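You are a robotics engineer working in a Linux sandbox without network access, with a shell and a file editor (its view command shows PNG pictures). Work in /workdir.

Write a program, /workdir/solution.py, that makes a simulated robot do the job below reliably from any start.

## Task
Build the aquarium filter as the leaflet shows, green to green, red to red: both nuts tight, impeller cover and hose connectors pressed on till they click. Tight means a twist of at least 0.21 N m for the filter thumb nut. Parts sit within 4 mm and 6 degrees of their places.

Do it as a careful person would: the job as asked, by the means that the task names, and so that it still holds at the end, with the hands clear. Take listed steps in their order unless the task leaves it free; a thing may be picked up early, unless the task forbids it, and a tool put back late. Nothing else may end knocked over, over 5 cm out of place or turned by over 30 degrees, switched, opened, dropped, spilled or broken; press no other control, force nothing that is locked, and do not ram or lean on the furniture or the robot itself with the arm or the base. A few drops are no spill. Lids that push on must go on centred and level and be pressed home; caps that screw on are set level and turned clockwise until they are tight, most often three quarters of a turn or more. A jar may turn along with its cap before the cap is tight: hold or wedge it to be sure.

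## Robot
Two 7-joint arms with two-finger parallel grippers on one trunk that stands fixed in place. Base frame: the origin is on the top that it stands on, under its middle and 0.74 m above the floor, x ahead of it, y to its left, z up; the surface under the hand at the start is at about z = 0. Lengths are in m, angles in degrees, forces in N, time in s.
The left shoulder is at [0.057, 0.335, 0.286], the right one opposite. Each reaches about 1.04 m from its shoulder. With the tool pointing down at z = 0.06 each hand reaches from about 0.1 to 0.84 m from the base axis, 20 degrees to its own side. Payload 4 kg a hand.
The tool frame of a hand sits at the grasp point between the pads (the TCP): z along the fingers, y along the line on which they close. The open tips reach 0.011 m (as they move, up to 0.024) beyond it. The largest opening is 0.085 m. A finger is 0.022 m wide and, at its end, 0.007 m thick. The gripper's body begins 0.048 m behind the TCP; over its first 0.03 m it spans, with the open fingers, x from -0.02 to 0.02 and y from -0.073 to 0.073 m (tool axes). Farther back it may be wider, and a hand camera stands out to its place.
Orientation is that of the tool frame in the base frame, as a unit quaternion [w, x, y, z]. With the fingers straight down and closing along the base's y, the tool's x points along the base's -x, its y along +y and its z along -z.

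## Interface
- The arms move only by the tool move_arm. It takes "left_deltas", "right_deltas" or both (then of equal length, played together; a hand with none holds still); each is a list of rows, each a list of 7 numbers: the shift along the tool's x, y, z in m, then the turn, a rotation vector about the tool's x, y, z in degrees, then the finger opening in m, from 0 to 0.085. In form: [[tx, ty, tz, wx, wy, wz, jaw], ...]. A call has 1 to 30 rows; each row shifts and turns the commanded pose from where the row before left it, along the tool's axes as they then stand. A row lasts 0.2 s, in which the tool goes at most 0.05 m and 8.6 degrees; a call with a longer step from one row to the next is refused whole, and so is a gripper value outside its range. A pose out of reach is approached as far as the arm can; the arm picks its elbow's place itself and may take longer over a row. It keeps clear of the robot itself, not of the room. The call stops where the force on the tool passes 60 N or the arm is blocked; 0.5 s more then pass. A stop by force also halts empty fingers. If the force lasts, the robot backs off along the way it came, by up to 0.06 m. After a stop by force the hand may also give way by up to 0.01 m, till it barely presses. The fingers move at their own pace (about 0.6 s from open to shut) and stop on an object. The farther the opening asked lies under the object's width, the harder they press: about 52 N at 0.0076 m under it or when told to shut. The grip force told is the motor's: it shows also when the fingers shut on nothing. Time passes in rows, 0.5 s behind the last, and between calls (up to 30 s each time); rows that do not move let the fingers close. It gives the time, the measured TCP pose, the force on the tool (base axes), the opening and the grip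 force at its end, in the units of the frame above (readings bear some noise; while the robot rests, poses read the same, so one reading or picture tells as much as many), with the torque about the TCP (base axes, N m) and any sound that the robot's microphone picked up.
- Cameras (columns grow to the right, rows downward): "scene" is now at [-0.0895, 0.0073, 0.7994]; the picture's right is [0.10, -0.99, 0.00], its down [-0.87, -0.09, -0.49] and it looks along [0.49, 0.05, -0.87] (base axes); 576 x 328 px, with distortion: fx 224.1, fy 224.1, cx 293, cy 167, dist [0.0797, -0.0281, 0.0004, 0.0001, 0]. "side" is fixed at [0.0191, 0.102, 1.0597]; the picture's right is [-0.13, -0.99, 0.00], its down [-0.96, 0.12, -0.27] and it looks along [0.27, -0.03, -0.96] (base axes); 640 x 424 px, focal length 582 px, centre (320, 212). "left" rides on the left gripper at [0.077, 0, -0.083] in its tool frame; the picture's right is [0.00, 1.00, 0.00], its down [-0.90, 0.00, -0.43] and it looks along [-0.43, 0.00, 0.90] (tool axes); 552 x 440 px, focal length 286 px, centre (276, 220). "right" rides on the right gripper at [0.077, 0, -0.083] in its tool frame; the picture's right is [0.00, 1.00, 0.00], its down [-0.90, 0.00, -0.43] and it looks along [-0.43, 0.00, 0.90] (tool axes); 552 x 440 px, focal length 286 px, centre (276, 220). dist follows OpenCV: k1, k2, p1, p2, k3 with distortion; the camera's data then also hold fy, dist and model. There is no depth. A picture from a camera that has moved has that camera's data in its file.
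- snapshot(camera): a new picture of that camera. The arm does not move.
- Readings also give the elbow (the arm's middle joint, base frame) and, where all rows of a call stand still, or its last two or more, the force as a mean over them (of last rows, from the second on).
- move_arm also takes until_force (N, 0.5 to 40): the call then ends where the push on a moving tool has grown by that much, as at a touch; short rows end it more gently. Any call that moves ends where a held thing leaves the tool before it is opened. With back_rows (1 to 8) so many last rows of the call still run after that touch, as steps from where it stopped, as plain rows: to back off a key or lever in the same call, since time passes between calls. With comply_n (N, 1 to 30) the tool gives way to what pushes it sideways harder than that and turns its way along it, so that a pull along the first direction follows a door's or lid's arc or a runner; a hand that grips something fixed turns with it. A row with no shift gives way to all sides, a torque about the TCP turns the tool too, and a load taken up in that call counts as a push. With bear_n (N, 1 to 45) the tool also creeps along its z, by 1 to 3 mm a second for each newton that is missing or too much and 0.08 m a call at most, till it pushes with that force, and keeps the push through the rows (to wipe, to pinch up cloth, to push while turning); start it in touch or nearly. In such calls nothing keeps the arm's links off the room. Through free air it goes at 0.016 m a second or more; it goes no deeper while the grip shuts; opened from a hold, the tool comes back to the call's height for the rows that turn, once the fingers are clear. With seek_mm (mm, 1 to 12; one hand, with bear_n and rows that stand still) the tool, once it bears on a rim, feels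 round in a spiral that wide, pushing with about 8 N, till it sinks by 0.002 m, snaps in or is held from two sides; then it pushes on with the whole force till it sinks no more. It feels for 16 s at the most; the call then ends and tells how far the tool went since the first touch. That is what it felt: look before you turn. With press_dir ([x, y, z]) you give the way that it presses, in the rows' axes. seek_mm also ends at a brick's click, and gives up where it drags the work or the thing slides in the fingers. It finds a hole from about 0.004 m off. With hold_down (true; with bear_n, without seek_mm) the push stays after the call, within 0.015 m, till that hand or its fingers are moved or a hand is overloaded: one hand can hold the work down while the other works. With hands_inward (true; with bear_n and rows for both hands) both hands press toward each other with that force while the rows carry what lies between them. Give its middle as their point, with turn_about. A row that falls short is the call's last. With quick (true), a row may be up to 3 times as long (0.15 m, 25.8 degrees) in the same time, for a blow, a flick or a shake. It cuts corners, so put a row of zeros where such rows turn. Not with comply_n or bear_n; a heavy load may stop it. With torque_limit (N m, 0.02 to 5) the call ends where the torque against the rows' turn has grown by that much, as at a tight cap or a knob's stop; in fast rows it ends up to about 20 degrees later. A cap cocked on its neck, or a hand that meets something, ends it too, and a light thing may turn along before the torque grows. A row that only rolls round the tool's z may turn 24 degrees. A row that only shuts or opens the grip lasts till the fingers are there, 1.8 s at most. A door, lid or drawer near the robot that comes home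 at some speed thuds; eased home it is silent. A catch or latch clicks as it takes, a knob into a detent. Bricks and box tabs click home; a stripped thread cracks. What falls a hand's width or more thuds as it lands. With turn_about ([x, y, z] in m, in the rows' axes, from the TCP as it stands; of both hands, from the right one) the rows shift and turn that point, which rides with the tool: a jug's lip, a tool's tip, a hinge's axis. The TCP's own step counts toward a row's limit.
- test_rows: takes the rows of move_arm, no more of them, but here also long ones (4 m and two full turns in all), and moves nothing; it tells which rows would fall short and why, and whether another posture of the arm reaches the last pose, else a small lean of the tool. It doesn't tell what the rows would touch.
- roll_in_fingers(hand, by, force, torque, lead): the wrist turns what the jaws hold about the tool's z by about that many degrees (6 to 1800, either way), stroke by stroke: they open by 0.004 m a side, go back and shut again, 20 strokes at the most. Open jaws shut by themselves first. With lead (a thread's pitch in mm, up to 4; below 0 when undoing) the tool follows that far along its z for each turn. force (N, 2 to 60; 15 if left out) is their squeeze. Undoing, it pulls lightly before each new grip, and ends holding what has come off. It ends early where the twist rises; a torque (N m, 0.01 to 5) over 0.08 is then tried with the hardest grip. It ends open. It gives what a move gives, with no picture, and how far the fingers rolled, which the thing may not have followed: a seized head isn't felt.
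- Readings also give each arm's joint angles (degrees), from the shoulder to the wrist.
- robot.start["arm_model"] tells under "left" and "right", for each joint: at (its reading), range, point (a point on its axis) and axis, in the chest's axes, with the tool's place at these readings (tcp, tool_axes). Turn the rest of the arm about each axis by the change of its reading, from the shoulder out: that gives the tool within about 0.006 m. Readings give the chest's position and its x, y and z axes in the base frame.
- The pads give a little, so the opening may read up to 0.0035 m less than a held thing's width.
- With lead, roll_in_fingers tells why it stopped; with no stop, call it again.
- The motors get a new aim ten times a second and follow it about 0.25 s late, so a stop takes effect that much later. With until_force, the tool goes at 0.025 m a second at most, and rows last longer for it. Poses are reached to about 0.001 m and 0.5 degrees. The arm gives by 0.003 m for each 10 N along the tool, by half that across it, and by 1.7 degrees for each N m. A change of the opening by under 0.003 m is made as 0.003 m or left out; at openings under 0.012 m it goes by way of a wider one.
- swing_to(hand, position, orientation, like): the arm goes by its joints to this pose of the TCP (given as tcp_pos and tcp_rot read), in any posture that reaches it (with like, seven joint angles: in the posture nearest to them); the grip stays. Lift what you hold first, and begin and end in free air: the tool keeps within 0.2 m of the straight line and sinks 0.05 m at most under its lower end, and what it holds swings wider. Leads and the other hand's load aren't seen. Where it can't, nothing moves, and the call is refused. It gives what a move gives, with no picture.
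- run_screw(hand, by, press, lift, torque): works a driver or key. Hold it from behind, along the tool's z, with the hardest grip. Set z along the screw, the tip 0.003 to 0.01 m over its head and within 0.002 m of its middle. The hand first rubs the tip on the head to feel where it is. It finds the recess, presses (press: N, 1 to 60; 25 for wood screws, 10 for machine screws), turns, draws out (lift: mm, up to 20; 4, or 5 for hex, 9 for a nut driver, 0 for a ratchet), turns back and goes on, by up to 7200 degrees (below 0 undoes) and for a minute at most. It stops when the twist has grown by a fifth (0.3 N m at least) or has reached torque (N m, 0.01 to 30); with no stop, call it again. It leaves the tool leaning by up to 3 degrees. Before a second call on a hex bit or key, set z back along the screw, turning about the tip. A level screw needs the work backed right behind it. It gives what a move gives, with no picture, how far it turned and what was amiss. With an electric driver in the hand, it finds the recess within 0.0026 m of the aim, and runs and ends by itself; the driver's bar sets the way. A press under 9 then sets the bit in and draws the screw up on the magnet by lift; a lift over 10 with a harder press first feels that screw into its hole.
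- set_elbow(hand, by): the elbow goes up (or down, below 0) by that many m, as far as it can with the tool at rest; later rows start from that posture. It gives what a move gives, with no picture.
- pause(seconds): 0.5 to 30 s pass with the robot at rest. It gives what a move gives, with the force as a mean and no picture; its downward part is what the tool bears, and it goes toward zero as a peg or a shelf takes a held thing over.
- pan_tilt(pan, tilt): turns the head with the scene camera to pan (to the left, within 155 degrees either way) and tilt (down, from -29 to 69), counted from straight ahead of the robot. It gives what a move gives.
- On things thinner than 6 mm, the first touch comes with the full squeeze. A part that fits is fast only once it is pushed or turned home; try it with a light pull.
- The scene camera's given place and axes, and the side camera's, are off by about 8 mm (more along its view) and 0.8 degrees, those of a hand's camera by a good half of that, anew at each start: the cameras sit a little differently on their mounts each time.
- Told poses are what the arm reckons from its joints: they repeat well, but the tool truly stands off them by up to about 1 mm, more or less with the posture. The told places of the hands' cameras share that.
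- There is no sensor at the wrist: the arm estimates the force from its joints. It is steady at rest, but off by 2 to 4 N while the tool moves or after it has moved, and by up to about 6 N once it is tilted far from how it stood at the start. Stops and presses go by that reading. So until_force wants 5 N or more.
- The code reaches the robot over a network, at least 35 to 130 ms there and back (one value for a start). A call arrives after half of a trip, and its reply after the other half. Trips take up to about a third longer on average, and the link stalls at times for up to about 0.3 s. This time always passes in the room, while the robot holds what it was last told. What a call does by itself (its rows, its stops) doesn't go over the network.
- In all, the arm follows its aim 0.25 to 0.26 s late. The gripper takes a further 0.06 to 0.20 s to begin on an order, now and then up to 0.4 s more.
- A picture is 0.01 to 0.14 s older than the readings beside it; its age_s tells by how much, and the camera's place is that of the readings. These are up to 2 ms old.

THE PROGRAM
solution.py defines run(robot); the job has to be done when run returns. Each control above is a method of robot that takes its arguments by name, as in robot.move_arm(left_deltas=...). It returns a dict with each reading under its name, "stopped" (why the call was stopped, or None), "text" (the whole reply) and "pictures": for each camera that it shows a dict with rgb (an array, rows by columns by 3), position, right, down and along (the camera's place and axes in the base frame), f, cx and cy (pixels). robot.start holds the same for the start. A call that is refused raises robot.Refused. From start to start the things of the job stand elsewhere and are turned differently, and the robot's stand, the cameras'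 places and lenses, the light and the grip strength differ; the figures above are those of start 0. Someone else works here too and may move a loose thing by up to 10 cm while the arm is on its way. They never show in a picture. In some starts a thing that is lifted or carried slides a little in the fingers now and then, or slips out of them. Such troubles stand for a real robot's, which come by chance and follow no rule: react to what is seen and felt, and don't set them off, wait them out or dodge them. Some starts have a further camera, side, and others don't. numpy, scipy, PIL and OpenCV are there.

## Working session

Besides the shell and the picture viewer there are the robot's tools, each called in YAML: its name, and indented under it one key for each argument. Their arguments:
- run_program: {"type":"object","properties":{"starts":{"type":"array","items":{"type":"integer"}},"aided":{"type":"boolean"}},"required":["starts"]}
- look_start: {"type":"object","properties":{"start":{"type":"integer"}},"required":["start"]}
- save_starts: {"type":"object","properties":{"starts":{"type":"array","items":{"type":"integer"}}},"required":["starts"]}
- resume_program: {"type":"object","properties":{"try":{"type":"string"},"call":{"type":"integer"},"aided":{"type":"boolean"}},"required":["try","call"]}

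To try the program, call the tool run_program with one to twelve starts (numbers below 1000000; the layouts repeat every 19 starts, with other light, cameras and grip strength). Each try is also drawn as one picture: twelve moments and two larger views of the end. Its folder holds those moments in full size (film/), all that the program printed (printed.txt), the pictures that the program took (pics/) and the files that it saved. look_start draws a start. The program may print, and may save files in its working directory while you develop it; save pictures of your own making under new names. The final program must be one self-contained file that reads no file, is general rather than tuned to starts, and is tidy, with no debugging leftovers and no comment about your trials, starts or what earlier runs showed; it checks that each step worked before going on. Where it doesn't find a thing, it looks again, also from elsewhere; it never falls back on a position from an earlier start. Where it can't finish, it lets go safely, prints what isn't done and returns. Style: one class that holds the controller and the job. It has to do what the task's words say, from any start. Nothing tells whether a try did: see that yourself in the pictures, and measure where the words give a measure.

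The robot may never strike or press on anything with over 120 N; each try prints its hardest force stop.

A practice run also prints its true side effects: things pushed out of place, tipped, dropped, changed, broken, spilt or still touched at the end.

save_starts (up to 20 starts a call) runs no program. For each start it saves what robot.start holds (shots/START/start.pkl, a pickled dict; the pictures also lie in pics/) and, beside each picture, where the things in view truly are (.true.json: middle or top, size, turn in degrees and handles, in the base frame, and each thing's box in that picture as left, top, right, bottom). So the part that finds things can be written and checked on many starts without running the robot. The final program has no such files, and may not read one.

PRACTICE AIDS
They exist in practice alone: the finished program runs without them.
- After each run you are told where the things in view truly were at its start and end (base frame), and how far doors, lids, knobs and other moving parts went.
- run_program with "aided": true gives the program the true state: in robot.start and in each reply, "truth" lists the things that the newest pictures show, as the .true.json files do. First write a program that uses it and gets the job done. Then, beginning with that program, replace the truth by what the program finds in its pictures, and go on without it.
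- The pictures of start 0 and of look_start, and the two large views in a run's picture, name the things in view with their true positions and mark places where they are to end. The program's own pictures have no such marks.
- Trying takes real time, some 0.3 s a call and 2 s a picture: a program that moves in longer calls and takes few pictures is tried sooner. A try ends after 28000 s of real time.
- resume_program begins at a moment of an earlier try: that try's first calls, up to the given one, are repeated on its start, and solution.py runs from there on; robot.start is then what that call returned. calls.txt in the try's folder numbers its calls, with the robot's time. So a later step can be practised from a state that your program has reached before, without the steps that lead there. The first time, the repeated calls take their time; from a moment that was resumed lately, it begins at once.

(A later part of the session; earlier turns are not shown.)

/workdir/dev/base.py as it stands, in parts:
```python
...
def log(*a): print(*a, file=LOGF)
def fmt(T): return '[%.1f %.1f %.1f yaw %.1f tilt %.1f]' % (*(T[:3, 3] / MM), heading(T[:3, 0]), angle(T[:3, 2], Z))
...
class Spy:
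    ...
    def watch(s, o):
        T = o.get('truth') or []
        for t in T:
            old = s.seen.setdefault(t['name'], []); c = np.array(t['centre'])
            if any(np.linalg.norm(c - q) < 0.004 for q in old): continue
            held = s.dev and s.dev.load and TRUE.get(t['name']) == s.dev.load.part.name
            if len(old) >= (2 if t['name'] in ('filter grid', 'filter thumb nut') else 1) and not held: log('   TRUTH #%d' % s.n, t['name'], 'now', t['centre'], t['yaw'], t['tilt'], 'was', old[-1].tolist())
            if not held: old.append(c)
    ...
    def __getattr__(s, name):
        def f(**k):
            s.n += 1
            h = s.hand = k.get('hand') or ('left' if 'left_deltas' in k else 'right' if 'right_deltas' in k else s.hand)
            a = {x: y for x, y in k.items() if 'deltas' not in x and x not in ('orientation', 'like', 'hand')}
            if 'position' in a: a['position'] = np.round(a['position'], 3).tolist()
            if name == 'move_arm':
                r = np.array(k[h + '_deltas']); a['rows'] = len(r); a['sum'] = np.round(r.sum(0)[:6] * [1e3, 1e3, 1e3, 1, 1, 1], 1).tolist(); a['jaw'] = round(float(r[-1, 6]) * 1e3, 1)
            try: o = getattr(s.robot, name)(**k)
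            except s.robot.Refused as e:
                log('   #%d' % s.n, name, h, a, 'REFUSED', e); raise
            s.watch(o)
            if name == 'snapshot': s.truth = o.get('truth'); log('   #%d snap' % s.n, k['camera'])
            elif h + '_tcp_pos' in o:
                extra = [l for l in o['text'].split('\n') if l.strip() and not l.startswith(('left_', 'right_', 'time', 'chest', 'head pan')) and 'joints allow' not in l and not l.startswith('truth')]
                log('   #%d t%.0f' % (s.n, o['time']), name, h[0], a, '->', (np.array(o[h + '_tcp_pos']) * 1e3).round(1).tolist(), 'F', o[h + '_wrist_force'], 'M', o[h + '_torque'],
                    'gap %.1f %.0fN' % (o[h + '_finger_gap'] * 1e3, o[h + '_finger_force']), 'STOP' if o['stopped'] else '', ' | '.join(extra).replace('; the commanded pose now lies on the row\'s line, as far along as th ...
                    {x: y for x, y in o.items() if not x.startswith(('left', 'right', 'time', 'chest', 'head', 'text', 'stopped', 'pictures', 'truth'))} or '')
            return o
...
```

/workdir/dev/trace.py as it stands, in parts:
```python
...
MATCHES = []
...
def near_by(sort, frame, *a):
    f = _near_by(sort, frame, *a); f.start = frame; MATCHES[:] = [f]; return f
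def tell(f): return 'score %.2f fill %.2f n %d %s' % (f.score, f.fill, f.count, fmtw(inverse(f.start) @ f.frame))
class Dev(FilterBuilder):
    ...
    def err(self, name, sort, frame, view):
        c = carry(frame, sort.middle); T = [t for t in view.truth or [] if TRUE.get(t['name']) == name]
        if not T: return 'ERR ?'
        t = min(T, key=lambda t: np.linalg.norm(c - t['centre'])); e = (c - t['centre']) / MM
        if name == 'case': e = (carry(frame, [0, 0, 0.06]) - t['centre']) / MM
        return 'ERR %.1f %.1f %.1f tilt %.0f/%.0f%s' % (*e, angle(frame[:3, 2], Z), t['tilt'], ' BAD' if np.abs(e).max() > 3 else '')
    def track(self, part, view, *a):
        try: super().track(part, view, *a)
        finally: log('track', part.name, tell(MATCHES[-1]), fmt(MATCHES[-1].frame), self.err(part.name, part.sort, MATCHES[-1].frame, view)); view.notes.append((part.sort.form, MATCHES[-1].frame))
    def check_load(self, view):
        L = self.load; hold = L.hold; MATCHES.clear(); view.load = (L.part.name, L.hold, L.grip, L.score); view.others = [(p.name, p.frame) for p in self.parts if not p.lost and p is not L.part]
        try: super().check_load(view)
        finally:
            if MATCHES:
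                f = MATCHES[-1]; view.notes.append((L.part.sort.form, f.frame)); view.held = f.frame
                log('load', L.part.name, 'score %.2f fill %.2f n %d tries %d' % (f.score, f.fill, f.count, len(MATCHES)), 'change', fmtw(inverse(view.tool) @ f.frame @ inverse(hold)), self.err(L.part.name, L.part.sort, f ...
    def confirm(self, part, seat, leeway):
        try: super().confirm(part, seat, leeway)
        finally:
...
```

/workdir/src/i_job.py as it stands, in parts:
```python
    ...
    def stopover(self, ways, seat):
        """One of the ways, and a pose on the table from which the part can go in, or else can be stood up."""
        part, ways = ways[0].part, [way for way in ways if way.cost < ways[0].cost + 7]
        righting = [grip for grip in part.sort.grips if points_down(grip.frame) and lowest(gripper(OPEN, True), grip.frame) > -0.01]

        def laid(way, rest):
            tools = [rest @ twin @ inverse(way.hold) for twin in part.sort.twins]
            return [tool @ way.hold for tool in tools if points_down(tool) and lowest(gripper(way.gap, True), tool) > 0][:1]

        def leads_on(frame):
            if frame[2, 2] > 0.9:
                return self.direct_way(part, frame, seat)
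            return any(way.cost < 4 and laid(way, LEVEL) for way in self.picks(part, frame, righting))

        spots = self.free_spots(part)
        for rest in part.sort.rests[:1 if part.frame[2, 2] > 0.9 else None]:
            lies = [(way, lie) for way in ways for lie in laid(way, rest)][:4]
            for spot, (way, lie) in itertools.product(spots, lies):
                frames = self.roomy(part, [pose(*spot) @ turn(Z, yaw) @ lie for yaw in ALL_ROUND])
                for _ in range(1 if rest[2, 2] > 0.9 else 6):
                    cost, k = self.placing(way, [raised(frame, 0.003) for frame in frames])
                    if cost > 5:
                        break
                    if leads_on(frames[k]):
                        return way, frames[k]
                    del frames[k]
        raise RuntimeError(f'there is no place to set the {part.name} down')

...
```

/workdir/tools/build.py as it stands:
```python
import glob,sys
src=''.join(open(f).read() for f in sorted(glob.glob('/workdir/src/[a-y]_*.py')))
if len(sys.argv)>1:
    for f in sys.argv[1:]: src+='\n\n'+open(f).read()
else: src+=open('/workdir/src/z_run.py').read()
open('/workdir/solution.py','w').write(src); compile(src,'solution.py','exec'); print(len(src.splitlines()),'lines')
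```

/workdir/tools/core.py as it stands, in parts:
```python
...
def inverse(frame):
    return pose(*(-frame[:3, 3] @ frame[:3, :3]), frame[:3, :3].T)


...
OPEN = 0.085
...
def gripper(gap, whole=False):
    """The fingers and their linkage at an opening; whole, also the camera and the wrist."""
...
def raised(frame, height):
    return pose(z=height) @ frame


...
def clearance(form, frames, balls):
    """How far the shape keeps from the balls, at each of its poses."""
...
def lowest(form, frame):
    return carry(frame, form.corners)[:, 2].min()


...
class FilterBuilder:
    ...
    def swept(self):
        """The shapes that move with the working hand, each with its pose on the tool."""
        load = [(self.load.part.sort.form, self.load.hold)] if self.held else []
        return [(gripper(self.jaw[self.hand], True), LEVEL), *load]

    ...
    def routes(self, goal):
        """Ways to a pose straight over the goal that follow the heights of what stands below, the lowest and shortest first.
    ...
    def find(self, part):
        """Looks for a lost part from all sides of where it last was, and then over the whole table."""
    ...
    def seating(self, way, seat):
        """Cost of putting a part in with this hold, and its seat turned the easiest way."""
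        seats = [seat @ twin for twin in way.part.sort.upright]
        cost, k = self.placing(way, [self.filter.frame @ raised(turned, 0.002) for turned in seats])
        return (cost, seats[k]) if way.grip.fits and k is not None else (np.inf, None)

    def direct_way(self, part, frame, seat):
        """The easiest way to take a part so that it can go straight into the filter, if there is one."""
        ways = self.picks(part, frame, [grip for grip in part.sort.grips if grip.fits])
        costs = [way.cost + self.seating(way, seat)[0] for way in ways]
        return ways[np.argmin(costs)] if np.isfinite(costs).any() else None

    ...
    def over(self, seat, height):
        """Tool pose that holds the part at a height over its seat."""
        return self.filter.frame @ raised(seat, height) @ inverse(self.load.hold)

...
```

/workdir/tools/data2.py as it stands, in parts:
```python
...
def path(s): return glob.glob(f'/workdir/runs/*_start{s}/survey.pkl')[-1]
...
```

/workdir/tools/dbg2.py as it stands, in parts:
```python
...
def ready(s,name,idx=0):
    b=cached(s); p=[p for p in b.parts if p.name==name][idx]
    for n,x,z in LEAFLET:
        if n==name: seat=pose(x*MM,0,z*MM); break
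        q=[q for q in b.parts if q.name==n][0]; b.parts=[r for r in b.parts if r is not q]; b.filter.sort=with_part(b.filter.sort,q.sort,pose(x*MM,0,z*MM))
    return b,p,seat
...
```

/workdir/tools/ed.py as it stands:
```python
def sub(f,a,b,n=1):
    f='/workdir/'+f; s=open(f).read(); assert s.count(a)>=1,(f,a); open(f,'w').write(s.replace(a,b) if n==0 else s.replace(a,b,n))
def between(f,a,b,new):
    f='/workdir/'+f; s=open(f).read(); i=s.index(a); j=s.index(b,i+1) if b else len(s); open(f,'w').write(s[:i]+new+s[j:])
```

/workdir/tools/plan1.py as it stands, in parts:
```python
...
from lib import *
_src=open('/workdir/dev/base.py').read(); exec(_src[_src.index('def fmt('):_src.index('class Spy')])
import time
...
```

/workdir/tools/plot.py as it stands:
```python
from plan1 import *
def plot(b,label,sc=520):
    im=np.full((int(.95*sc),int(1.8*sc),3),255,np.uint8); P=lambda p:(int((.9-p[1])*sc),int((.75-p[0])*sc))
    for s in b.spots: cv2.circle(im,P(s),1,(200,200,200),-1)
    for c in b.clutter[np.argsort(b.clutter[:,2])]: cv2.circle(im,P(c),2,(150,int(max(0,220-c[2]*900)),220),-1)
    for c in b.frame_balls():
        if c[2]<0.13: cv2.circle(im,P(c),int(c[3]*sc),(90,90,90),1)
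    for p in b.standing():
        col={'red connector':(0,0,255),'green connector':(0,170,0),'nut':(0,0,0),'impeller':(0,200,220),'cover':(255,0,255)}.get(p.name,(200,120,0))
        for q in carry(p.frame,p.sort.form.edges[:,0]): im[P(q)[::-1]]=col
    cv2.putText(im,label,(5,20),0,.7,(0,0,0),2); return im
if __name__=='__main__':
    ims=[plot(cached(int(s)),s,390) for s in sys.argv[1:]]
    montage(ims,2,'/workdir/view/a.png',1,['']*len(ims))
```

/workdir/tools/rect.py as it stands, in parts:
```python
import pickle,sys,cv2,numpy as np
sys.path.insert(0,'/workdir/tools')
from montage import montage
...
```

```bash
cd /workdir && export OMP_NUM_THREADS=1; python3 - <<'E'
import sys; sys.path.insert(0,'/workdir/tools')
from ed import *
sub('src/i_job.py'," and lowest(gripper(OPEN, True), grip.frame) > -0.01]","]")
E
(FRESH=1 python3 tools/plan1.py 27 19 20 21 22 23 24 25 26 > /tmp/p1.txt 2>&1 &) ; time FRESH=1 python3 tools/plan1.py 28 29 30 31 32 33 34 35 36 37 > /tmp/p2.txt; sleep 5; cat /tmp/p1.txt /tmp/p2.txt | sed 's/|grid[^|]*//g; s/|blue[^|]*//' ; python3 tools/plot.py 30 21 32 23
```

```text
27 cramp 12.8 case:r20 1.5 1.2 4s|impel l0 1.7+6.8|cover r55 3.6>t0 l0 1.8+2.5|carbo l0 1.7+2.3|black l15 4.7+2.2|lid l15 3.3+1.6|nut l20 1.4>t0 l0 1.4+2.3|nut l0 3.0+2.2|red c r60 1.6>t0 r0 2.8+3.3|green r40 2.6>t0 r0 3.2+2.0 total 12s
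19 cramp 1.2 1.2 1s|impel r0 1.3+6.8|cover l0 1.7+2.4|carbo l0 1.6+2.2|black l0 1.2+3.1|lid l0 1.4+1.4|nut l0 1.2+2.2|nut l0 1.2+3.1|red c r60 2.0>t0 l0 1.8+1.3|green l60 6.0>t0 l0 1.2+1.5 total 6s
20 cramp 1.2 1.2 1s|impel r0 2.2+6.8|cover l0 1.7+2.4|carbo r0 1.3+2.2|black l15 2.6+2.3|lid l0 1.2+1.4|nut l0 1.8+2.2|nut r0 2.2+2.3|red c l100 1.9>t101 r60 2.2>t0 l0 1.7+1.3|green l0 1.4>t101 l60 1.9>t0 l0 1.2+1.6 total 8s
21 cramp 2.8 2.8 1s|impel r0 2.5+8.0|cover r45 1.1>t0 r0 3.2+3.5|carbo r0 2.1+2.7|black r0 1.2+2.2|lid r0 1.6+1.6|nut r0 1.3+3.9|nut r0 1.2+2.3|red c r120 1.3>t101 r60 1.3>t0 r0 1.2+1.7|green r120 3.2>t101 l60 2.0>t0 r0 4.0+1.4 total 8s
22 cramp 1.2 1.2 2s|impel l0 1.6+6.7|cover l0 1.2+2.4|carbo r0 2.2+2.4|black r15 2.5+2.3|lid l0 1.9+2.0|nut l0 1.4+2.2|nut r0 2.3+2.2|red c r0 1.1>t101 r60 2.1>t0 l0 2.3+1.3|green l60 1.3>t0 l0 1.2+2.4 total 7s
23 cramp 1.2 1.2 1s|impel r105 5.5>t76 r55 3.4>t0 r0 1.3+8.5|cover l0 6.5+2.5|carbo l0 1.8+2.2|black l0 1.2+2.1|lid l0 1.9+1.6|nut r0 3.2+3.9|nut l0 3.7+2.2|red c r60 1.6>t0 r0 2.6+2.3|green r80 1.1>t101 r60 2.2>t0 r0 2.1+1.3 total 8s
24 cramp 1.2 1.2 2s|impel r0 1.6+8.4|cover l0 1.8+2.5|carbo l0 1.7+2.2|black r0 1.9+2.2|lid r0 1.6+1.8|nut l0 1.8+2.3|nut l0 2.6+3.5|red c l15 1.3>t101 l60 1.4>t0 l0 3.1+1.3|green l15 2.0>t101 r60 2.3>t0 l0 1.7+1.4 total 8s
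25 cramp 1.2 1.2 2s|impel r0 1.3+7.2|cover l0 3.6+2.5|carbo l15 2.8+2.5|black l0 1.2+2.2|lid l0 1.5+1.5|nut l0 1.2+2.2|nut r0 4.0+2.2|red c l60 2.2>t0 r0 2.1+1.3|green r120 1.0>t101 l40 4.0>t0 l0 2.4+1.3 total 8s
26 cramp 1.2 1.2 2s|impel r0 1.3+7.6|cover l0 1.8+2.5|carbo r0 3.9+2.5|black l0 1.8+2.1|lid l0 1.3+1.6|nut r0 2.0+3.2|nut l0 2.0+2.3|red c l0 1.4>t101 r60 1.6>t0 r0 2.5+1.4 6s|green r60 1.8>t0 l0 1.8+1.3 total 12s
28 cramp 1.7 1.7 2s|impel r0 1.2+8.1|cover r35 1.2>t0 r0 1.2+3.6|carbo l0 1.7+2.2|black l0 1.2+2.1|lid l0 1.4+1.6|nut l0 3.3+2.8|nut l0 1.3+2.2|red c l60 1.4>t101 l40 1.5>t0 r0 3.3+1.9|green r40 2.1>t0 r0 3.4+1.3 total 8s
29 cramp 1.2 1.2 2s|impel l0 4.3+6.8|cover l0 1.1+2.5|carbo r15 2.5+3.1|black l0 1.7+2.1|lid l0 1.2+1.5|nut l0 2.6+2.3|nut l0 6.0+2.2|red c r60 2.0>t0 r0 3.1+2.6|green l60 5.1>t0 r0 3.2+1.3 total 7s
30 cramp 1.2 1.2 2s|impel pan70 carbo:r30 1.5>t0 l0 6.6+6.8|cover l20 1.2>t0 l0 2.0+2.5|carbo r15 2.1+2.8|black l0 1.7+2.5|lid l0 1.4+1.5|nut l0 1.2+2.3|nut l0 1.7+2.7|red c l15 3.3>t101 r60 1.8>t0 l0 1.8+1.3|green r40 2.5>t0 l0 1.8+1.3 total 12s
31 cramp 1.7 1.7 2s|impel l0 2.4+7.0|cover l0 1.2+2.5|carbo r0 1.2+2.3|black l0 1.7+2.6|lid r0 1.6+1.5|nut r0 2.9+2.2|nut l0 1.7+3.3|red c l40 2.9>t0 l0 1.2+1.3|green l60 1.3>t0 l0 2.6+1.3 total 6s
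32 cramp 3.4 green:l100 10.3>t101 3.4 4s|impel r0 1.9+9.2|cover r45 1.6>t0 r0 2.8+4.8|carbo l0 1.3+3.2|black l0 1.3+2.1|lid r0 2.4+3.5|nut r0 1.2+4.1|nut r0 3.2+3.1|red c r60 8.7>t0 r0 2.8+3.1|green l100 1.8>t101 l60 2.9>t0 l0 1.2+1.3 total 11s
33 cramp 1.2 1.2 3s|impel l0 1.7+6.8|cover l0 5.8+2.5|carbo r0 1.3+2.4|black r45 1.4>t0 r0 1.2+2.1|lid r0 1.1+1.5|nut r0 1.2+3.2|nut l0 1.7+2.4|red c r15 2.0>t101 l60 3.1>t0 l0 1.2+1.3 10s|green r60 1.5>t0 l0 3.6+1.3 total 18s
34 cramp 1.2 1.2 2s|impel r0 2.0+7.8|cover r0 1.2+3.4|carbo l0 2.3+2.3|black l0 1.8+2.6|lid l0 1.3+1.5|nut r0 2.5+3.6|nut l0 1.7+2.6|red c l15 1.2>t101 l60 1.4>t0 r0 1.5+1.6|green l15 2.9>t101 l60 2.0>t0 l0 1.2+1.3 total 8s
35 cramp 1.2 1.2 1s|impel l0 1.7+6.7|cover l0 2.6+2.5|carbo l0 1.8+2.2|black l0 1.6+2.3|lid l30 3.8+1.6|nut l0 1.6+2.3|nut l0 1.5+2.7|red c r60 3.3>t0 r0 1.1+2.2|green r120 1.3>t101 r60 1.6>t0 r0 1.1+1.3 total 6s
36 cramp 1.2 1.2 2s|impel r0 1.2+6.8|cover l0 3.3+2.4|carbo l0 1.8+2.5|black l0 1.2+3.4|lid l15 2.4+1.4|nut l20 1.2>t0 r0 3.7+2.1|nut l0 1.7+3.2|red c l60 1.7>t0 l0 1.2+1.3|green r40 4.9>t0 l0 1.7+1.9 total 9s
37 cramp 1.2 1.2 2s|impel l0 1.6+6.7|cover l0 2.3+2.5|carbo l0 2.6+2.2|black l0 1.1+2.3|lid r0 1.6+1.7|nut l0 2.4+2.3|nut l0 1.2+2.5|red c r40 2.7>t0 r0 3.1+1.3|green l100 2.4>t101 r60 2.3>t0 l0 1.7+1.3 total 7s
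real	7m3.885s
user	7m0.169s
sys	0m2.574s
```

View /workdir/view/a.png

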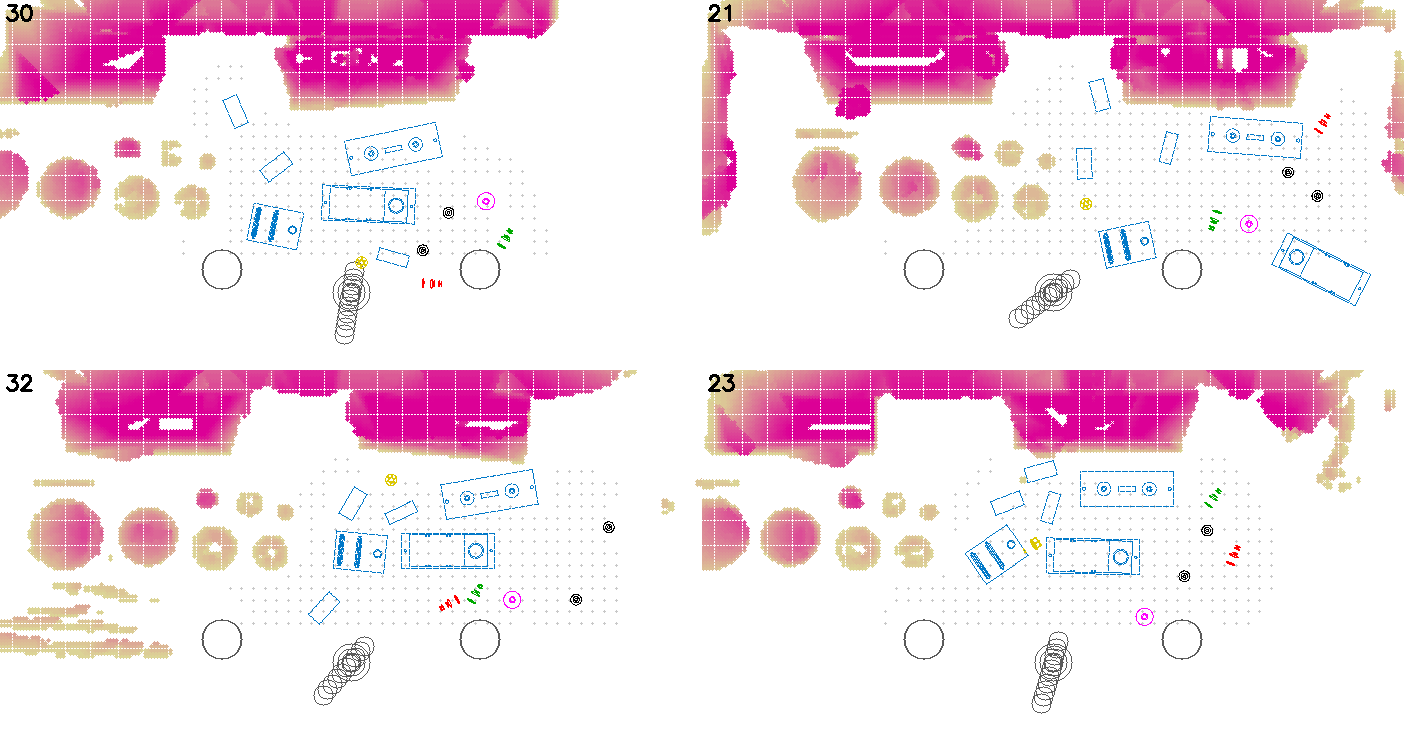

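```bash
cd /workdir && export OMP_NUM_THREADS=1; python3 - <<'E'
import sys; sys.path.insert(0,'/workdir/tools')
from ed import *
sub('dev/base.py','f.start = frame; MATCHES[:] = [f]; return f','f.start = frame; NEAR.append(f); return f\nNEAR = []')
between('dev/base.py','    def track(self','    def check_load','''    def track(self, part, view, *a):
        NEAR.clear()
        try: super().track(part, view, *a)
        finally:
            f = NEAR[0]; log('track', part.name, tell(f), fmt(f.frame), self.err(part.name, part.sort, f.frame, view), *['flip %.2f' % (g.worth - f.worth) for g in NEAR[1:]]); view.notes.append((part.sort.form, f.frame))
    def convey(self, goal):
        t = time.process_time(); ok = super().convey(goal); log('convey', ok, 'cpu %.1f' % (time.process_time() - t)); return ok
    def vault(self, goal, splits=0):
        ok = super().vault(goal, splits)
        if self.held or not ok or splits: log('vault', ok, splits, 'LOADED' if self.held else '')
        return ok
''')
sub('dev/base.py',"            if name == 'snapshot':","            if name == 'test_rows': log('   #%d test' % s.n, o['text'][:60], o['text'][o['text'].find('('):][:80])\n            elif name == 'snapshot':")
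sub('dev/base.py',"            s.watch(o)\n","            if name != 'test_rows': s.watch(o)\n")
E
cat > /tmp/t4.py <<'E'
import sys; sys.path.insert(0,'/workdir/tools')
from dbg2 import *
for s,name in ((30,'nut'),(21,'blue foam'),(19,'impeller')):
    b,p,seat=ready(s,name); way=b.direct_way(p,p.frame,seat); p.frame=p.frame@way.twin; b.hand=way.hand; b.load=way
    b.aims[b.hand]=raised(p.frame@inverse(way.hold),0.03); b.jaw[b.hand]=way.grip.width
    seat=b.seating(way,seat)[1]; goal=b.over(seat,0); t=time.time(); R=b.routes(goal); print(len(R),time.time()-t,fmt(b.aim),fmt(goal))
    for r in R[:3]: print('  ',len(r),(r[:,2,3]*1e3).round().astype(int).tolist(),fmt(r[0]),fmt(r[-1]),[round(1e3*clearance(f,r@h,b.bodies[b.hand]).min()) for f,h in b.swept()])
E
python3 /tmp/t4.py; python3 tools/build.py dev/base.py dev/trace.py; cat dev/trace.py
```

```text
28 0.03676438331604004 [204.2 -250.3 58.0 yaw -90.0 tilt 180.0] [220.8 -154.8 134.0 yaw -2.5 tilt 180.0]
   13 [200, 200, 200, 200, 200, 200, 200, 200, 200, 200, 200, 200, 200] [204.2 -250.3 200.0 yaw -90.0 tilt 180.0] [220.8 -154.8 200.0 yaw -2.5 tilt 180.0] [38, 40]
   13 [65, 65, 92, 111, 150, 164, 168, 168, 168, 168, 168, 168, 168] [204.2 -250.3 65.0 yaw -90.0 tilt 180.0] [220.8 -154.8 168.0 yaw -2.5 tilt 180.0] [40, 40]
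   27 [200, 200, 200, 200, 200, 200, 200, 200, 200, 200, 200, 200, 200, 200, 200, 200, 200, 200, 200, 200, 200, 200, 200, 200, 200, 200, 200] [204.2 -250.3 200.0 yaw -90.0 tilt 180.0] [220.8 -154.8 200.0 yaw -2.5 tilt 180.0] [21, 40]
28 0.04465746879577637 [505.8 -120.0 113.3 yaw 104.0 tilt 180.0] [47.7 -710.7 89.6 yaw -116.5 tilt 180.0]
   27 [301, 301, 301, 197, 197, 173, 139, 139, 140, 151, 151, 151, 151, 151, 151, 139, 139, 139, 173, 223, 223, 223, 223, 223, 223, 199, 199] [505.8 -120.0 301.3 yaw 104.0 tilt 180.0] [47.7 -710.7 199.3 yaw -116.5 tilt 180.0] [40, 40]
   27 [297, 297, 192, 192, 192, 192, 192, 192, 192, 131, 131, 131, 131, 131, 131, 131, 131, 131, 173, 223, 223, 223, 223, 223, 223, 199, 199] [505.8 -120.0 296.6 yaw 104.0 tilt 180.0] [47.7 -710.7 199.3 yaw -116.5 tilt 180.0] [-3, 40]
   27 [301, 301, 301, 200, 200, 200, 200, 200, 200, 200, 200, 200, 200, 200, 200, 200, 200, 200, 200, 223, 223, 223, 223, 223, 223, 200, 200] [505.8 -120.0 301.3 yaw 104.0 tilt 180.0] [47.7 -710.7 200.0 yaw -116.5 tilt 180.0] [40, 40]
28 0.04103851318359375 [166.4 184.6 90.0 yaw 52.8 tilt 180.0] [310.0 0.5 92.6 yaw 91.0 tilt 180.0]
   11 [200, 200, 200, 200, 200, 200, 200, 200, 200, 200, 200] [166.4 184.6 200.0 yaw 52.8 tilt 180.0] [310.0 0.5 200.1 yaw 91.0 tilt 180.0] [40, 40]
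   11 [80, 80, 114, 150, 150, 150, 150, 150, 150, 200, 200] [166.4 184.6 80.0 yaw 52.8 tilt 180.0] [310.0 0.5 200.1 yaw 91.0 tilt 180.0] [40, 40]
   15 [80, 80, 80, 80, 80, 80, 80, 80, 80, 114, 150, 150, 172, 200, 200] [166.4 184.6 80.0 yaw 52.8 tilt 180.0] [310.0 0.5 200.1 yaw 91.0 tilt 180.0] [38, 40]
1833 lines
_match = match
def match(sort, frame, views, freedom, reach=12):
    f = _match(sort, frame, views, freedom, reach); f.start = frame; MATCHES.append(f); del MATCHES[:-40]; return f
MATCHES = []
_in_fingers = in_fingers
def in_fingers(*a):
    f = _in_fingers(*a); MATCHES.append(f); return f
_near_by = near_by
def near_by(sort, frame, *a):
    f = _near_by(sort, frame, *a); f.start = frame; MATCHES[:] = [f]; return f
def tell(f): return 'score %.2f fill %.2f n %d %s' % (f.score, f.fill, f.count, fmtw(inverse(f.start) @ f.frame))
class Dev(FilterBuilder):
    views = []; setbacks = []
    def snap(self):
        v = super().snap(); v.n = self.robot.n; v.truth = self.robot.truth; v.notes = []; self.views.append(v)
        if len(self.views) > 30: self.flush(10)
        return v
    def flush(self, count):
        out = []
        for v in self.views[:count]:
            d = {k: x for k, x in vars(v).items() if k not in ('hiders', 'colours')}; d['image'] = cv2.imencode('.png', v.image.astype(np.uint8))[1]; out.append(d)
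        del self.views[:count]
        if out: pickle.dump(out, open('views%04d.pkl' % out[0]['n'], 'wb'))
    def calibrate(self, views):
        c = super().calibrate(views); log('calib %.2f' % c.score, fmtw(inverse(MOUNT) @ c.true), c.balance); return c
    def take_stock(self, views):
        t = time.process_time(); before = {id(p): p.lost for p in self.parts}; super().take_stock(views)
        log('stock %.0fs' % (time.process_time() - t), *['%s %s;' % (p.name, 'LOST' if p.lost else fmt(p.frame)) for p in self.parts if p.lost or before[id(p)]])
        for v in views: v.notes += [(p.sort.form, p.frame) for p in self.standing()]
    def err(self, name, sort, frame, view):
        c = carry(frame, sort.middle); T = [t for t in view.truth or [] if TRUE.get(t['name']) == name]
        if not T: return 'ERR ?'
        t = min(T, key=lambda t: np.linalg.norm(c - t['centre'])); e = (c - t['centre']) / MM
        if name == 'case': e = (carry(frame, [0, 0, 0.06]) - t['centre']) / MM
        return 'ERR %.1f %.1f %.1f tilt %.0f/%.0f%s' % (*e, angle(frame[:3, 2], Z), t['tilt'], ' BAD' if np.abs(e).max() > 3 else '')
    def track(self, part, view, *a):
        try: super().track(part, view, *a)
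        finally: log('track', part.name, tell(MATCHES[-1]), fmt(MATCHES[-1].frame), self.err(part.name, part.sort, MATCHES[-1].frame, view)); view.notes.append((part.sort.form, MATCHES[-1].frame))
    def check_load(self, view):
        L = self.load; hold = L.hold; MATCHES.clear(); view.load = (L.part.name, L.hold, L.grip, L.score); view.others = [(p.name, p.frame) for p in self.parts if not p.lost and p is not L.part]
        try: super().check_load(view)
        finally:
            if MATCHES:
                f = MATCHES[-1]; view.notes.append((L.part.sort.form, f.frame)); view.held = f.frame
                log('load', L.part.name, 'score %.2f fill %.2f n %d tries %d' % (f.score, f.fill, f.count, len(MATCHES)), 'change', fmtw(inverse(view.tool) @ f.frame @ inverse(hold)), self.err(L.part.name, L.part.sort, f.frame, view))
    def confirm(self, part, seat, leeway):
        try: super().confirm(part, seat, leeway)
        finally:
            v = self.views[-1]; off = self.standing_in(part, seat)[0]
            log('confirm', part.name, 'lost' if part.lost else '', 'off', (off / MM).round(1), 'leeway', leeway, 'tilt %.1f' % angle(part.frame[:3, 2], Z), self.err(part.name, part.sort, part.frame, v)); v.notes.append((part.sort.form, part.frame))
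    def stopover(self, ways, seat):
        t = time.process_time()
        try: return super().stopover(ways, seat)
        finally:
            if time.process_time() - t > 15 and not os.path.exists('plan.pkl'):
                pickle.dump(({k: v for k, v in self.robot.start.items() if k != 'pictures'}, [(p.name, p.sort, p.frame, p.lost) for p in self.parts], self.clutter, self.spots, seat, ways[0].part.name), open('plan.pkl', 'wb'))
    def height_over(self, seat):
        if getattr(self, 'hn', 0) != self.robot.n: log('   at', fmtw(inverse(self.filter.frame @ seat) @ self.tool() @ self.load.hold))
        self.hn = self.robot.n; return super().height_over(seat)
    def grasp(self, way):
        log('pick', way.part.name, way.hand, 'lean', way.grip.lean, 'fits', way.grip.fits, 'cost %.1f' % way.cost, 'cpu %.0f' % time.process_time()); super().grasp(way)
    def set_down(self, frame): log('set down', fmt(frame)); super().set_down(frame)
    def persist(self, step, *a): self.step = a[0].name if a else step.__name__; log('=====', self.step, '#%d' % self.robot.n); super().persist(step, *a)
    def note(self, trouble): log('SETBACK #%d' % self.robot.n, trouble); self.setbacks.append('%s #%d: %s' % (self.step, self.robot.n, str(trouble)[:50]))
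    def dump(self):
        self.flush(99)
        pickle.dump(dict(start={k: v for k, v in self.robot.start.items() if k != 'pictures'}, parts=[(p.name, p.frame, p.lost) for p in self.parts], clutter=self.clutter, spots=self.spots, cameras=self.cameras), open('state.pkl', 'wb'))
def run(robot):
    d = Dev(Spy(robot)); d.robot.dev = d
    try: d.build()
    except Exception: log(traceback.format_exc()); print(traceback.format_exc()[-500:])
    log('END', d.setbacks); print(len(d.setbacks), 'setbacks'); d.dump()Traceback (most recent call last):
  File "<stdin>", line 3, in <module>
  File "/workdir/tools/ed.py", line 2, in sub
    f='/workdir/'+f; s=open(f).read(); assert s.count(a)>=1,(f,a); open(f,'w').write(s.replace(a,b) if n==0 else s.replace(a,b,n))
                                              ^^^^^^^^^^^^^
AssertionError: ('/workdir/dev/base.py', 'f.start = frame; MATCHES[:] = [f]; return f')
```

```bash
cd /workdir && cat dev/base.py && cat dev/trace.py && wc -l src/*.py
```

```text
import pickle, time, traceback, os
np.set_printoptions(suppress=True, linewidth=200, precision=2)
LOGF = open('log.txt', 'w', buffering=1)
def log(*a): print(*a, file=LOGF)
def fmt(T): return '[%.1f %.1f %.1f yaw %.1f tilt %.1f]' % (*(T[:3, 3] / MM), heading(T[:3, 0]), angle(T[:3, 2], Z))
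def fmtw(T):
    t = twist_of(T); return '(%.2f %.2f %.2f | %.2f %.2f %.2f)' % (*(t[:3] / MM), *np.degrees(t[3:]))
TRUE = {'filter case': 'case', 'drip stand': 'stand', 'filter impeller': 'impeller', 'impeller cover': 'cover', 'filter grid': 'grid',
        'carbon cartridge': 'carbon cartridge', 'blue filter foam': 'blue foam', 'black filter foam': 'black foam', 'filter lid': 'lid',
        'filter thumb nut': 'nut', 'red hose connector': 'red connector', 'green hose connector': 'green connector'}
def true_frame(t):
    return pose(*t['centre']) @ turn(Z, t['yaw']) @ turn(Y, t['tilt'] if 'grid' not in t['name'] else 0) @ pose(z=-t['size'][2] / 2)
class Spy:
    def __init__(s, robot):
        s.robot, s.start, s.Refused, s.n, s.truth, s.hand = robot, robot.start, robot.Refused, 0, {}, 'right'
    def watch(s, o):
        T = o.get('truth') or []
        for t in T:
            old = s.seen.setdefault(t['name'], []); c = np.array(t['centre'])
            if any(np.linalg.norm(c - q) < 0.004 for q in old): continue
            held = s.dev and s.dev.load and TRUE.get(t['name']) == s.dev.load.part.name
            if len(old) >= (2 if t['name'] in ('filter grid', 'filter thumb nut') else 1) and not held: log('   TRUTH #%d' % s.n, t['name'], 'now', t['centre'], t['yaw'], t['tilt'], 'was', old[-1].tolist())
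            if not held: old.append(c)
    dev = None; seen = {}
    def __getattr__(s, name):
        def f(**k):
            s.n += 1
            h = s.hand = k.get('hand') or ('left' if 'left_deltas' in k else 'right' if 'right_deltas' in k else s.hand)
            a = {x: y for x, y in k.items() if 'deltas' not in x and x not in ('orientation', 'like', 'hand')}
            if 'position' in a: a['position'] = np.round(a['position'], 3).tolist()
            if name == 'move_arm':
                r = np.array(k[h + '_deltas']); a['rows'] = len(r); a['sum'] = np.round(r.sum(0)[:6] * [1e3, 1e3, 1e3, 1, 1, 1], 1).tolist(); a['jaw'] = round(float(r[-1, 6]) * 1e3, 1)
            try: o = getattr(s.robot, name)(**k)
            except s.robot.Refused as e:
                log('   #%d' % s.n, name, h, a, 'REFUSED', e); raise
            s.watch(o)
            if name == 'snapshot': s.truth = o.get('truth'); log('   #%d snap' % s.n, k['camera'])
            elif h + '_tcp_pos' in o:
                extra = [l for l in o['text'].split('\n') if l.strip() and not l.startswith(('left_', 'right_', 'time', 'chest', 'head pan')) and 'joints allow' not in l and not l.startswith('truth')]
                log('   #%d t%.0f' % (s.n, o['time']), name, h[0], a, '->', (np.array(o[h + '_tcp_pos']) * 1e3).round(1).tolist(), 'F', o[h + '_wrist_force'], 'M', o[h + '_torque'],
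                    'gap %.1f %.0fN' % (o[h + '_finger_gap'] * 1e3, o[h + '_finger_force']), 'STOP' if o['stopped'] else '', ' | '.join(extra).replace('; the commanded pose now lies on the row\'s line, as far along as the tool got', '')[:500],
                    {x: y for x, y in o.items() if not x.startswith(('left', 'right', 'time', 'chest', 'head', 'text', 'stopped', 'pictures', 'truth'))} or '')
            return o
        return f
_match = match
def match(sort, frame, views, freedom, reach=12):
    f = _match(sort, frame, views, freedom, reach); f.start = frame; MATCHES.append(f); del MATCHES[:-40]; return f
MATCHES = []
_in_fingers = in_fingers
def in_fingers(*a):
    f = _in_fingers(*a); MATCHES.append(f); return f
_near_by = near_by
def near_by(sort, frame, *a):
    f = _near_by(sort, frame, *a); f.start = frame; MATCHES[:] = [f]; return f
def tell(f): return 'score %.2f fill %.2f n %d %s' % (f.score, f.fill, f.count, fmtw(inverse(f.start) @ f.frame))
class Dev(FilterBuilder):
    views = []; setbacks = []
    def snap(self):
        v = super().snap(); v.n = self.robot.n; v.truth = self.robot.truth; v.notes = []; self.views.append(v)
        if len(self.views) > 30: self.flush(10)
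        return v
    def flush(self, count):
        out = []
        for v in self.views[:count]:
            d = {k: x for k, x in vars(v).items() if k not in ('hiders', 'colours')}; d['image'] = cv2.imencode('.png', v.image.astype(np.uint8))[1]; out.append(d)
        del self.views[:count]
        if out: pickle.dump(out, open('views%04d.pkl' % out[0]['n'], 'wb'))
    def calibrate(self, views):
        c = super().calibrate(views); log('calib %.2f' % c.score, fmtw(inverse(MOUNT) @ c.true), c.balance); return c
    def take_stock(self, views):
        t = time.process_time(); before = {id(p): p.lost for p in self.parts}; super().take_stock(views)
        log('stock %.0fs' % (time.process_time() - t), *['%s %s;' % (p.name, 'LOST' if p.lost else fmt(p.frame)) for p in self.parts if p.lost or before[id(p)]])
        for v in views: v.notes += [(p.sort.form, p.frame) for p in self.standing()]
    def err(self, name, sort, frame, view):
        c = carry(frame, sort.middle); T = [t for t in view.truth or [] if TRUE.get(t['name']) == name]
        if not T: return 'ERR ?'
        t = min(T, key=lambda t: np.linalg.norm(c - t['centre'])); e = (c - t['centre']) / MM
        if name == 'case': e = (carry(frame, [0, 0, 0.06]) - t['centre']) / MM
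        return 'ERR %.1f %.1f %.1f tilt %.0f/%.0f%s' % (*e, angle(frame[:3, 2], Z), t['tilt'], ' BAD' if np.abs(e).max() > 3 else '')
    def track(self, part, view, *a):
        try: super().track(part, view, *a)
        finally: log('track', part.name, tell(MATCHES[-1]), fmt(MATCHES[-1].frame), self.err(part.name, part.sort, MATCHES[-1].frame, view)); view.notes.append((part.sort.form, MATCHES[-1].frame))
    def check_load(self, view):
        L = self.load; hold = L.hold; MATCHES.clear(); view.load = (L.part.name, L.hold, L.grip, L.score); view.others = [(p.name, p.frame) for p in self.parts if not p.lost and p is not L.part]
        try: super().check_load(view)
        finally:
            if MATCHES:
                f = MATCHES[-1]; view.notes.append((L.part.sort.form, f.frame)); view.held = f.frame
                log('load', L.part.name, 'score %.2f fill %.2f n %d tries %d' % (f.score, f.fill, f.count, len(MATCHES)), 'change', fmtw(inverse(view.tool) @ f.frame @ inverse(hold)), self.err(L.part.name, L.part.sort, f.frame, view))
    def confirm(self, part, seat, leeway):
        try: super().confirm(part, seat, leeway)
        finally:
            v = self.views[-1]; off = self.standing_in(part, seat)[0]
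            log('confirm', part.name, 'lost' if part.lost else '', 'off', (off / MM).round(1), 'leeway', leeway, 'tilt %.1f' % angle(part.frame[:3, 2], Z), self.err(part.name, part.sort, part.frame, v)); v.notes.append((part.sort.form, part.frame))
    def stopover(self, ways, seat):
        t = time.process_time()
        try: return super().stopover(ways, seat)
        finally:
            if time.process_time() - t > 15 and not os.path.exists('plan.pkl'):
                pickle.dump(({k: v for k, v in self.robot.start.items() if k != 'pictures'}, [(p.name, p.sort, p.frame, p.lost) for p in self.parts], self.clutter, self.spots, seat, ways[0].part.name), open('plan.pkl', 'wb'))
    def height_over(self, seat):
        if getattr(self, 'hn', 0) != self.robot.n: log('   at', fmtw(inverse(self.filter.frame @ seat) @ self.tool() @ self.load.hold))
        self.hn = self.robot.n; return super().height_over(seat)
    def grasp(self, way):
        log('pick', way.part.name, way.hand, 'lean', way.grip.lean, 'fits', way.grip.fits, 'cost %.1f' % way.cost, 'cpu %.0f' % time.process_time()); super().grasp(way)
    def set_down(self, frame): log('set down', fmt(frame)); super().set_down(frame)
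    def persist(self, step, *a): self.step = a[0].name if a else step.__name__; log('=====', self.step, '#%d' % self.robot.n); super().persist(step, *a)
    def note(self, trouble): log('SETBACK #%d' % self.robot.n, trouble); self.setbacks.append('%s #%d: %s' % (self.step, self.robot.n, str(trouble)[:50]))
    def dump(self):
        self.flush(99)
        pickle.dump(dict(start={k: v for k, v in self.robot.start.items() if k != 'pictures'}, parts=[(p.name, p.frame, p.lost) for p in self.parts], clutter=self.clutter, spots=self.spots, cameras=self.cameras), open('state.pkl', 'wb'))
def run(robot):
    d = Dev(Spy(robot)); d.robot.dev = d
    try: d.build()
    except Exception: log(traceback.format_exc()); print(traceback.format_exc()[-500:])
    log('END', d.setbacks); print(len(d.setbacks), 'setbacks'); d.dump()
  208 src/a_geometry.py
   75 src/b_models.py
  137 src/c_fit.py
  190 src/d_find.py
   67 src/e_arm.py
  202 src/f_parts.py
  255 src/g_builder.py
  134 src/h_seeing.py
  445 src/i_job.py
    4 src/z_run.py
 1717 total
```

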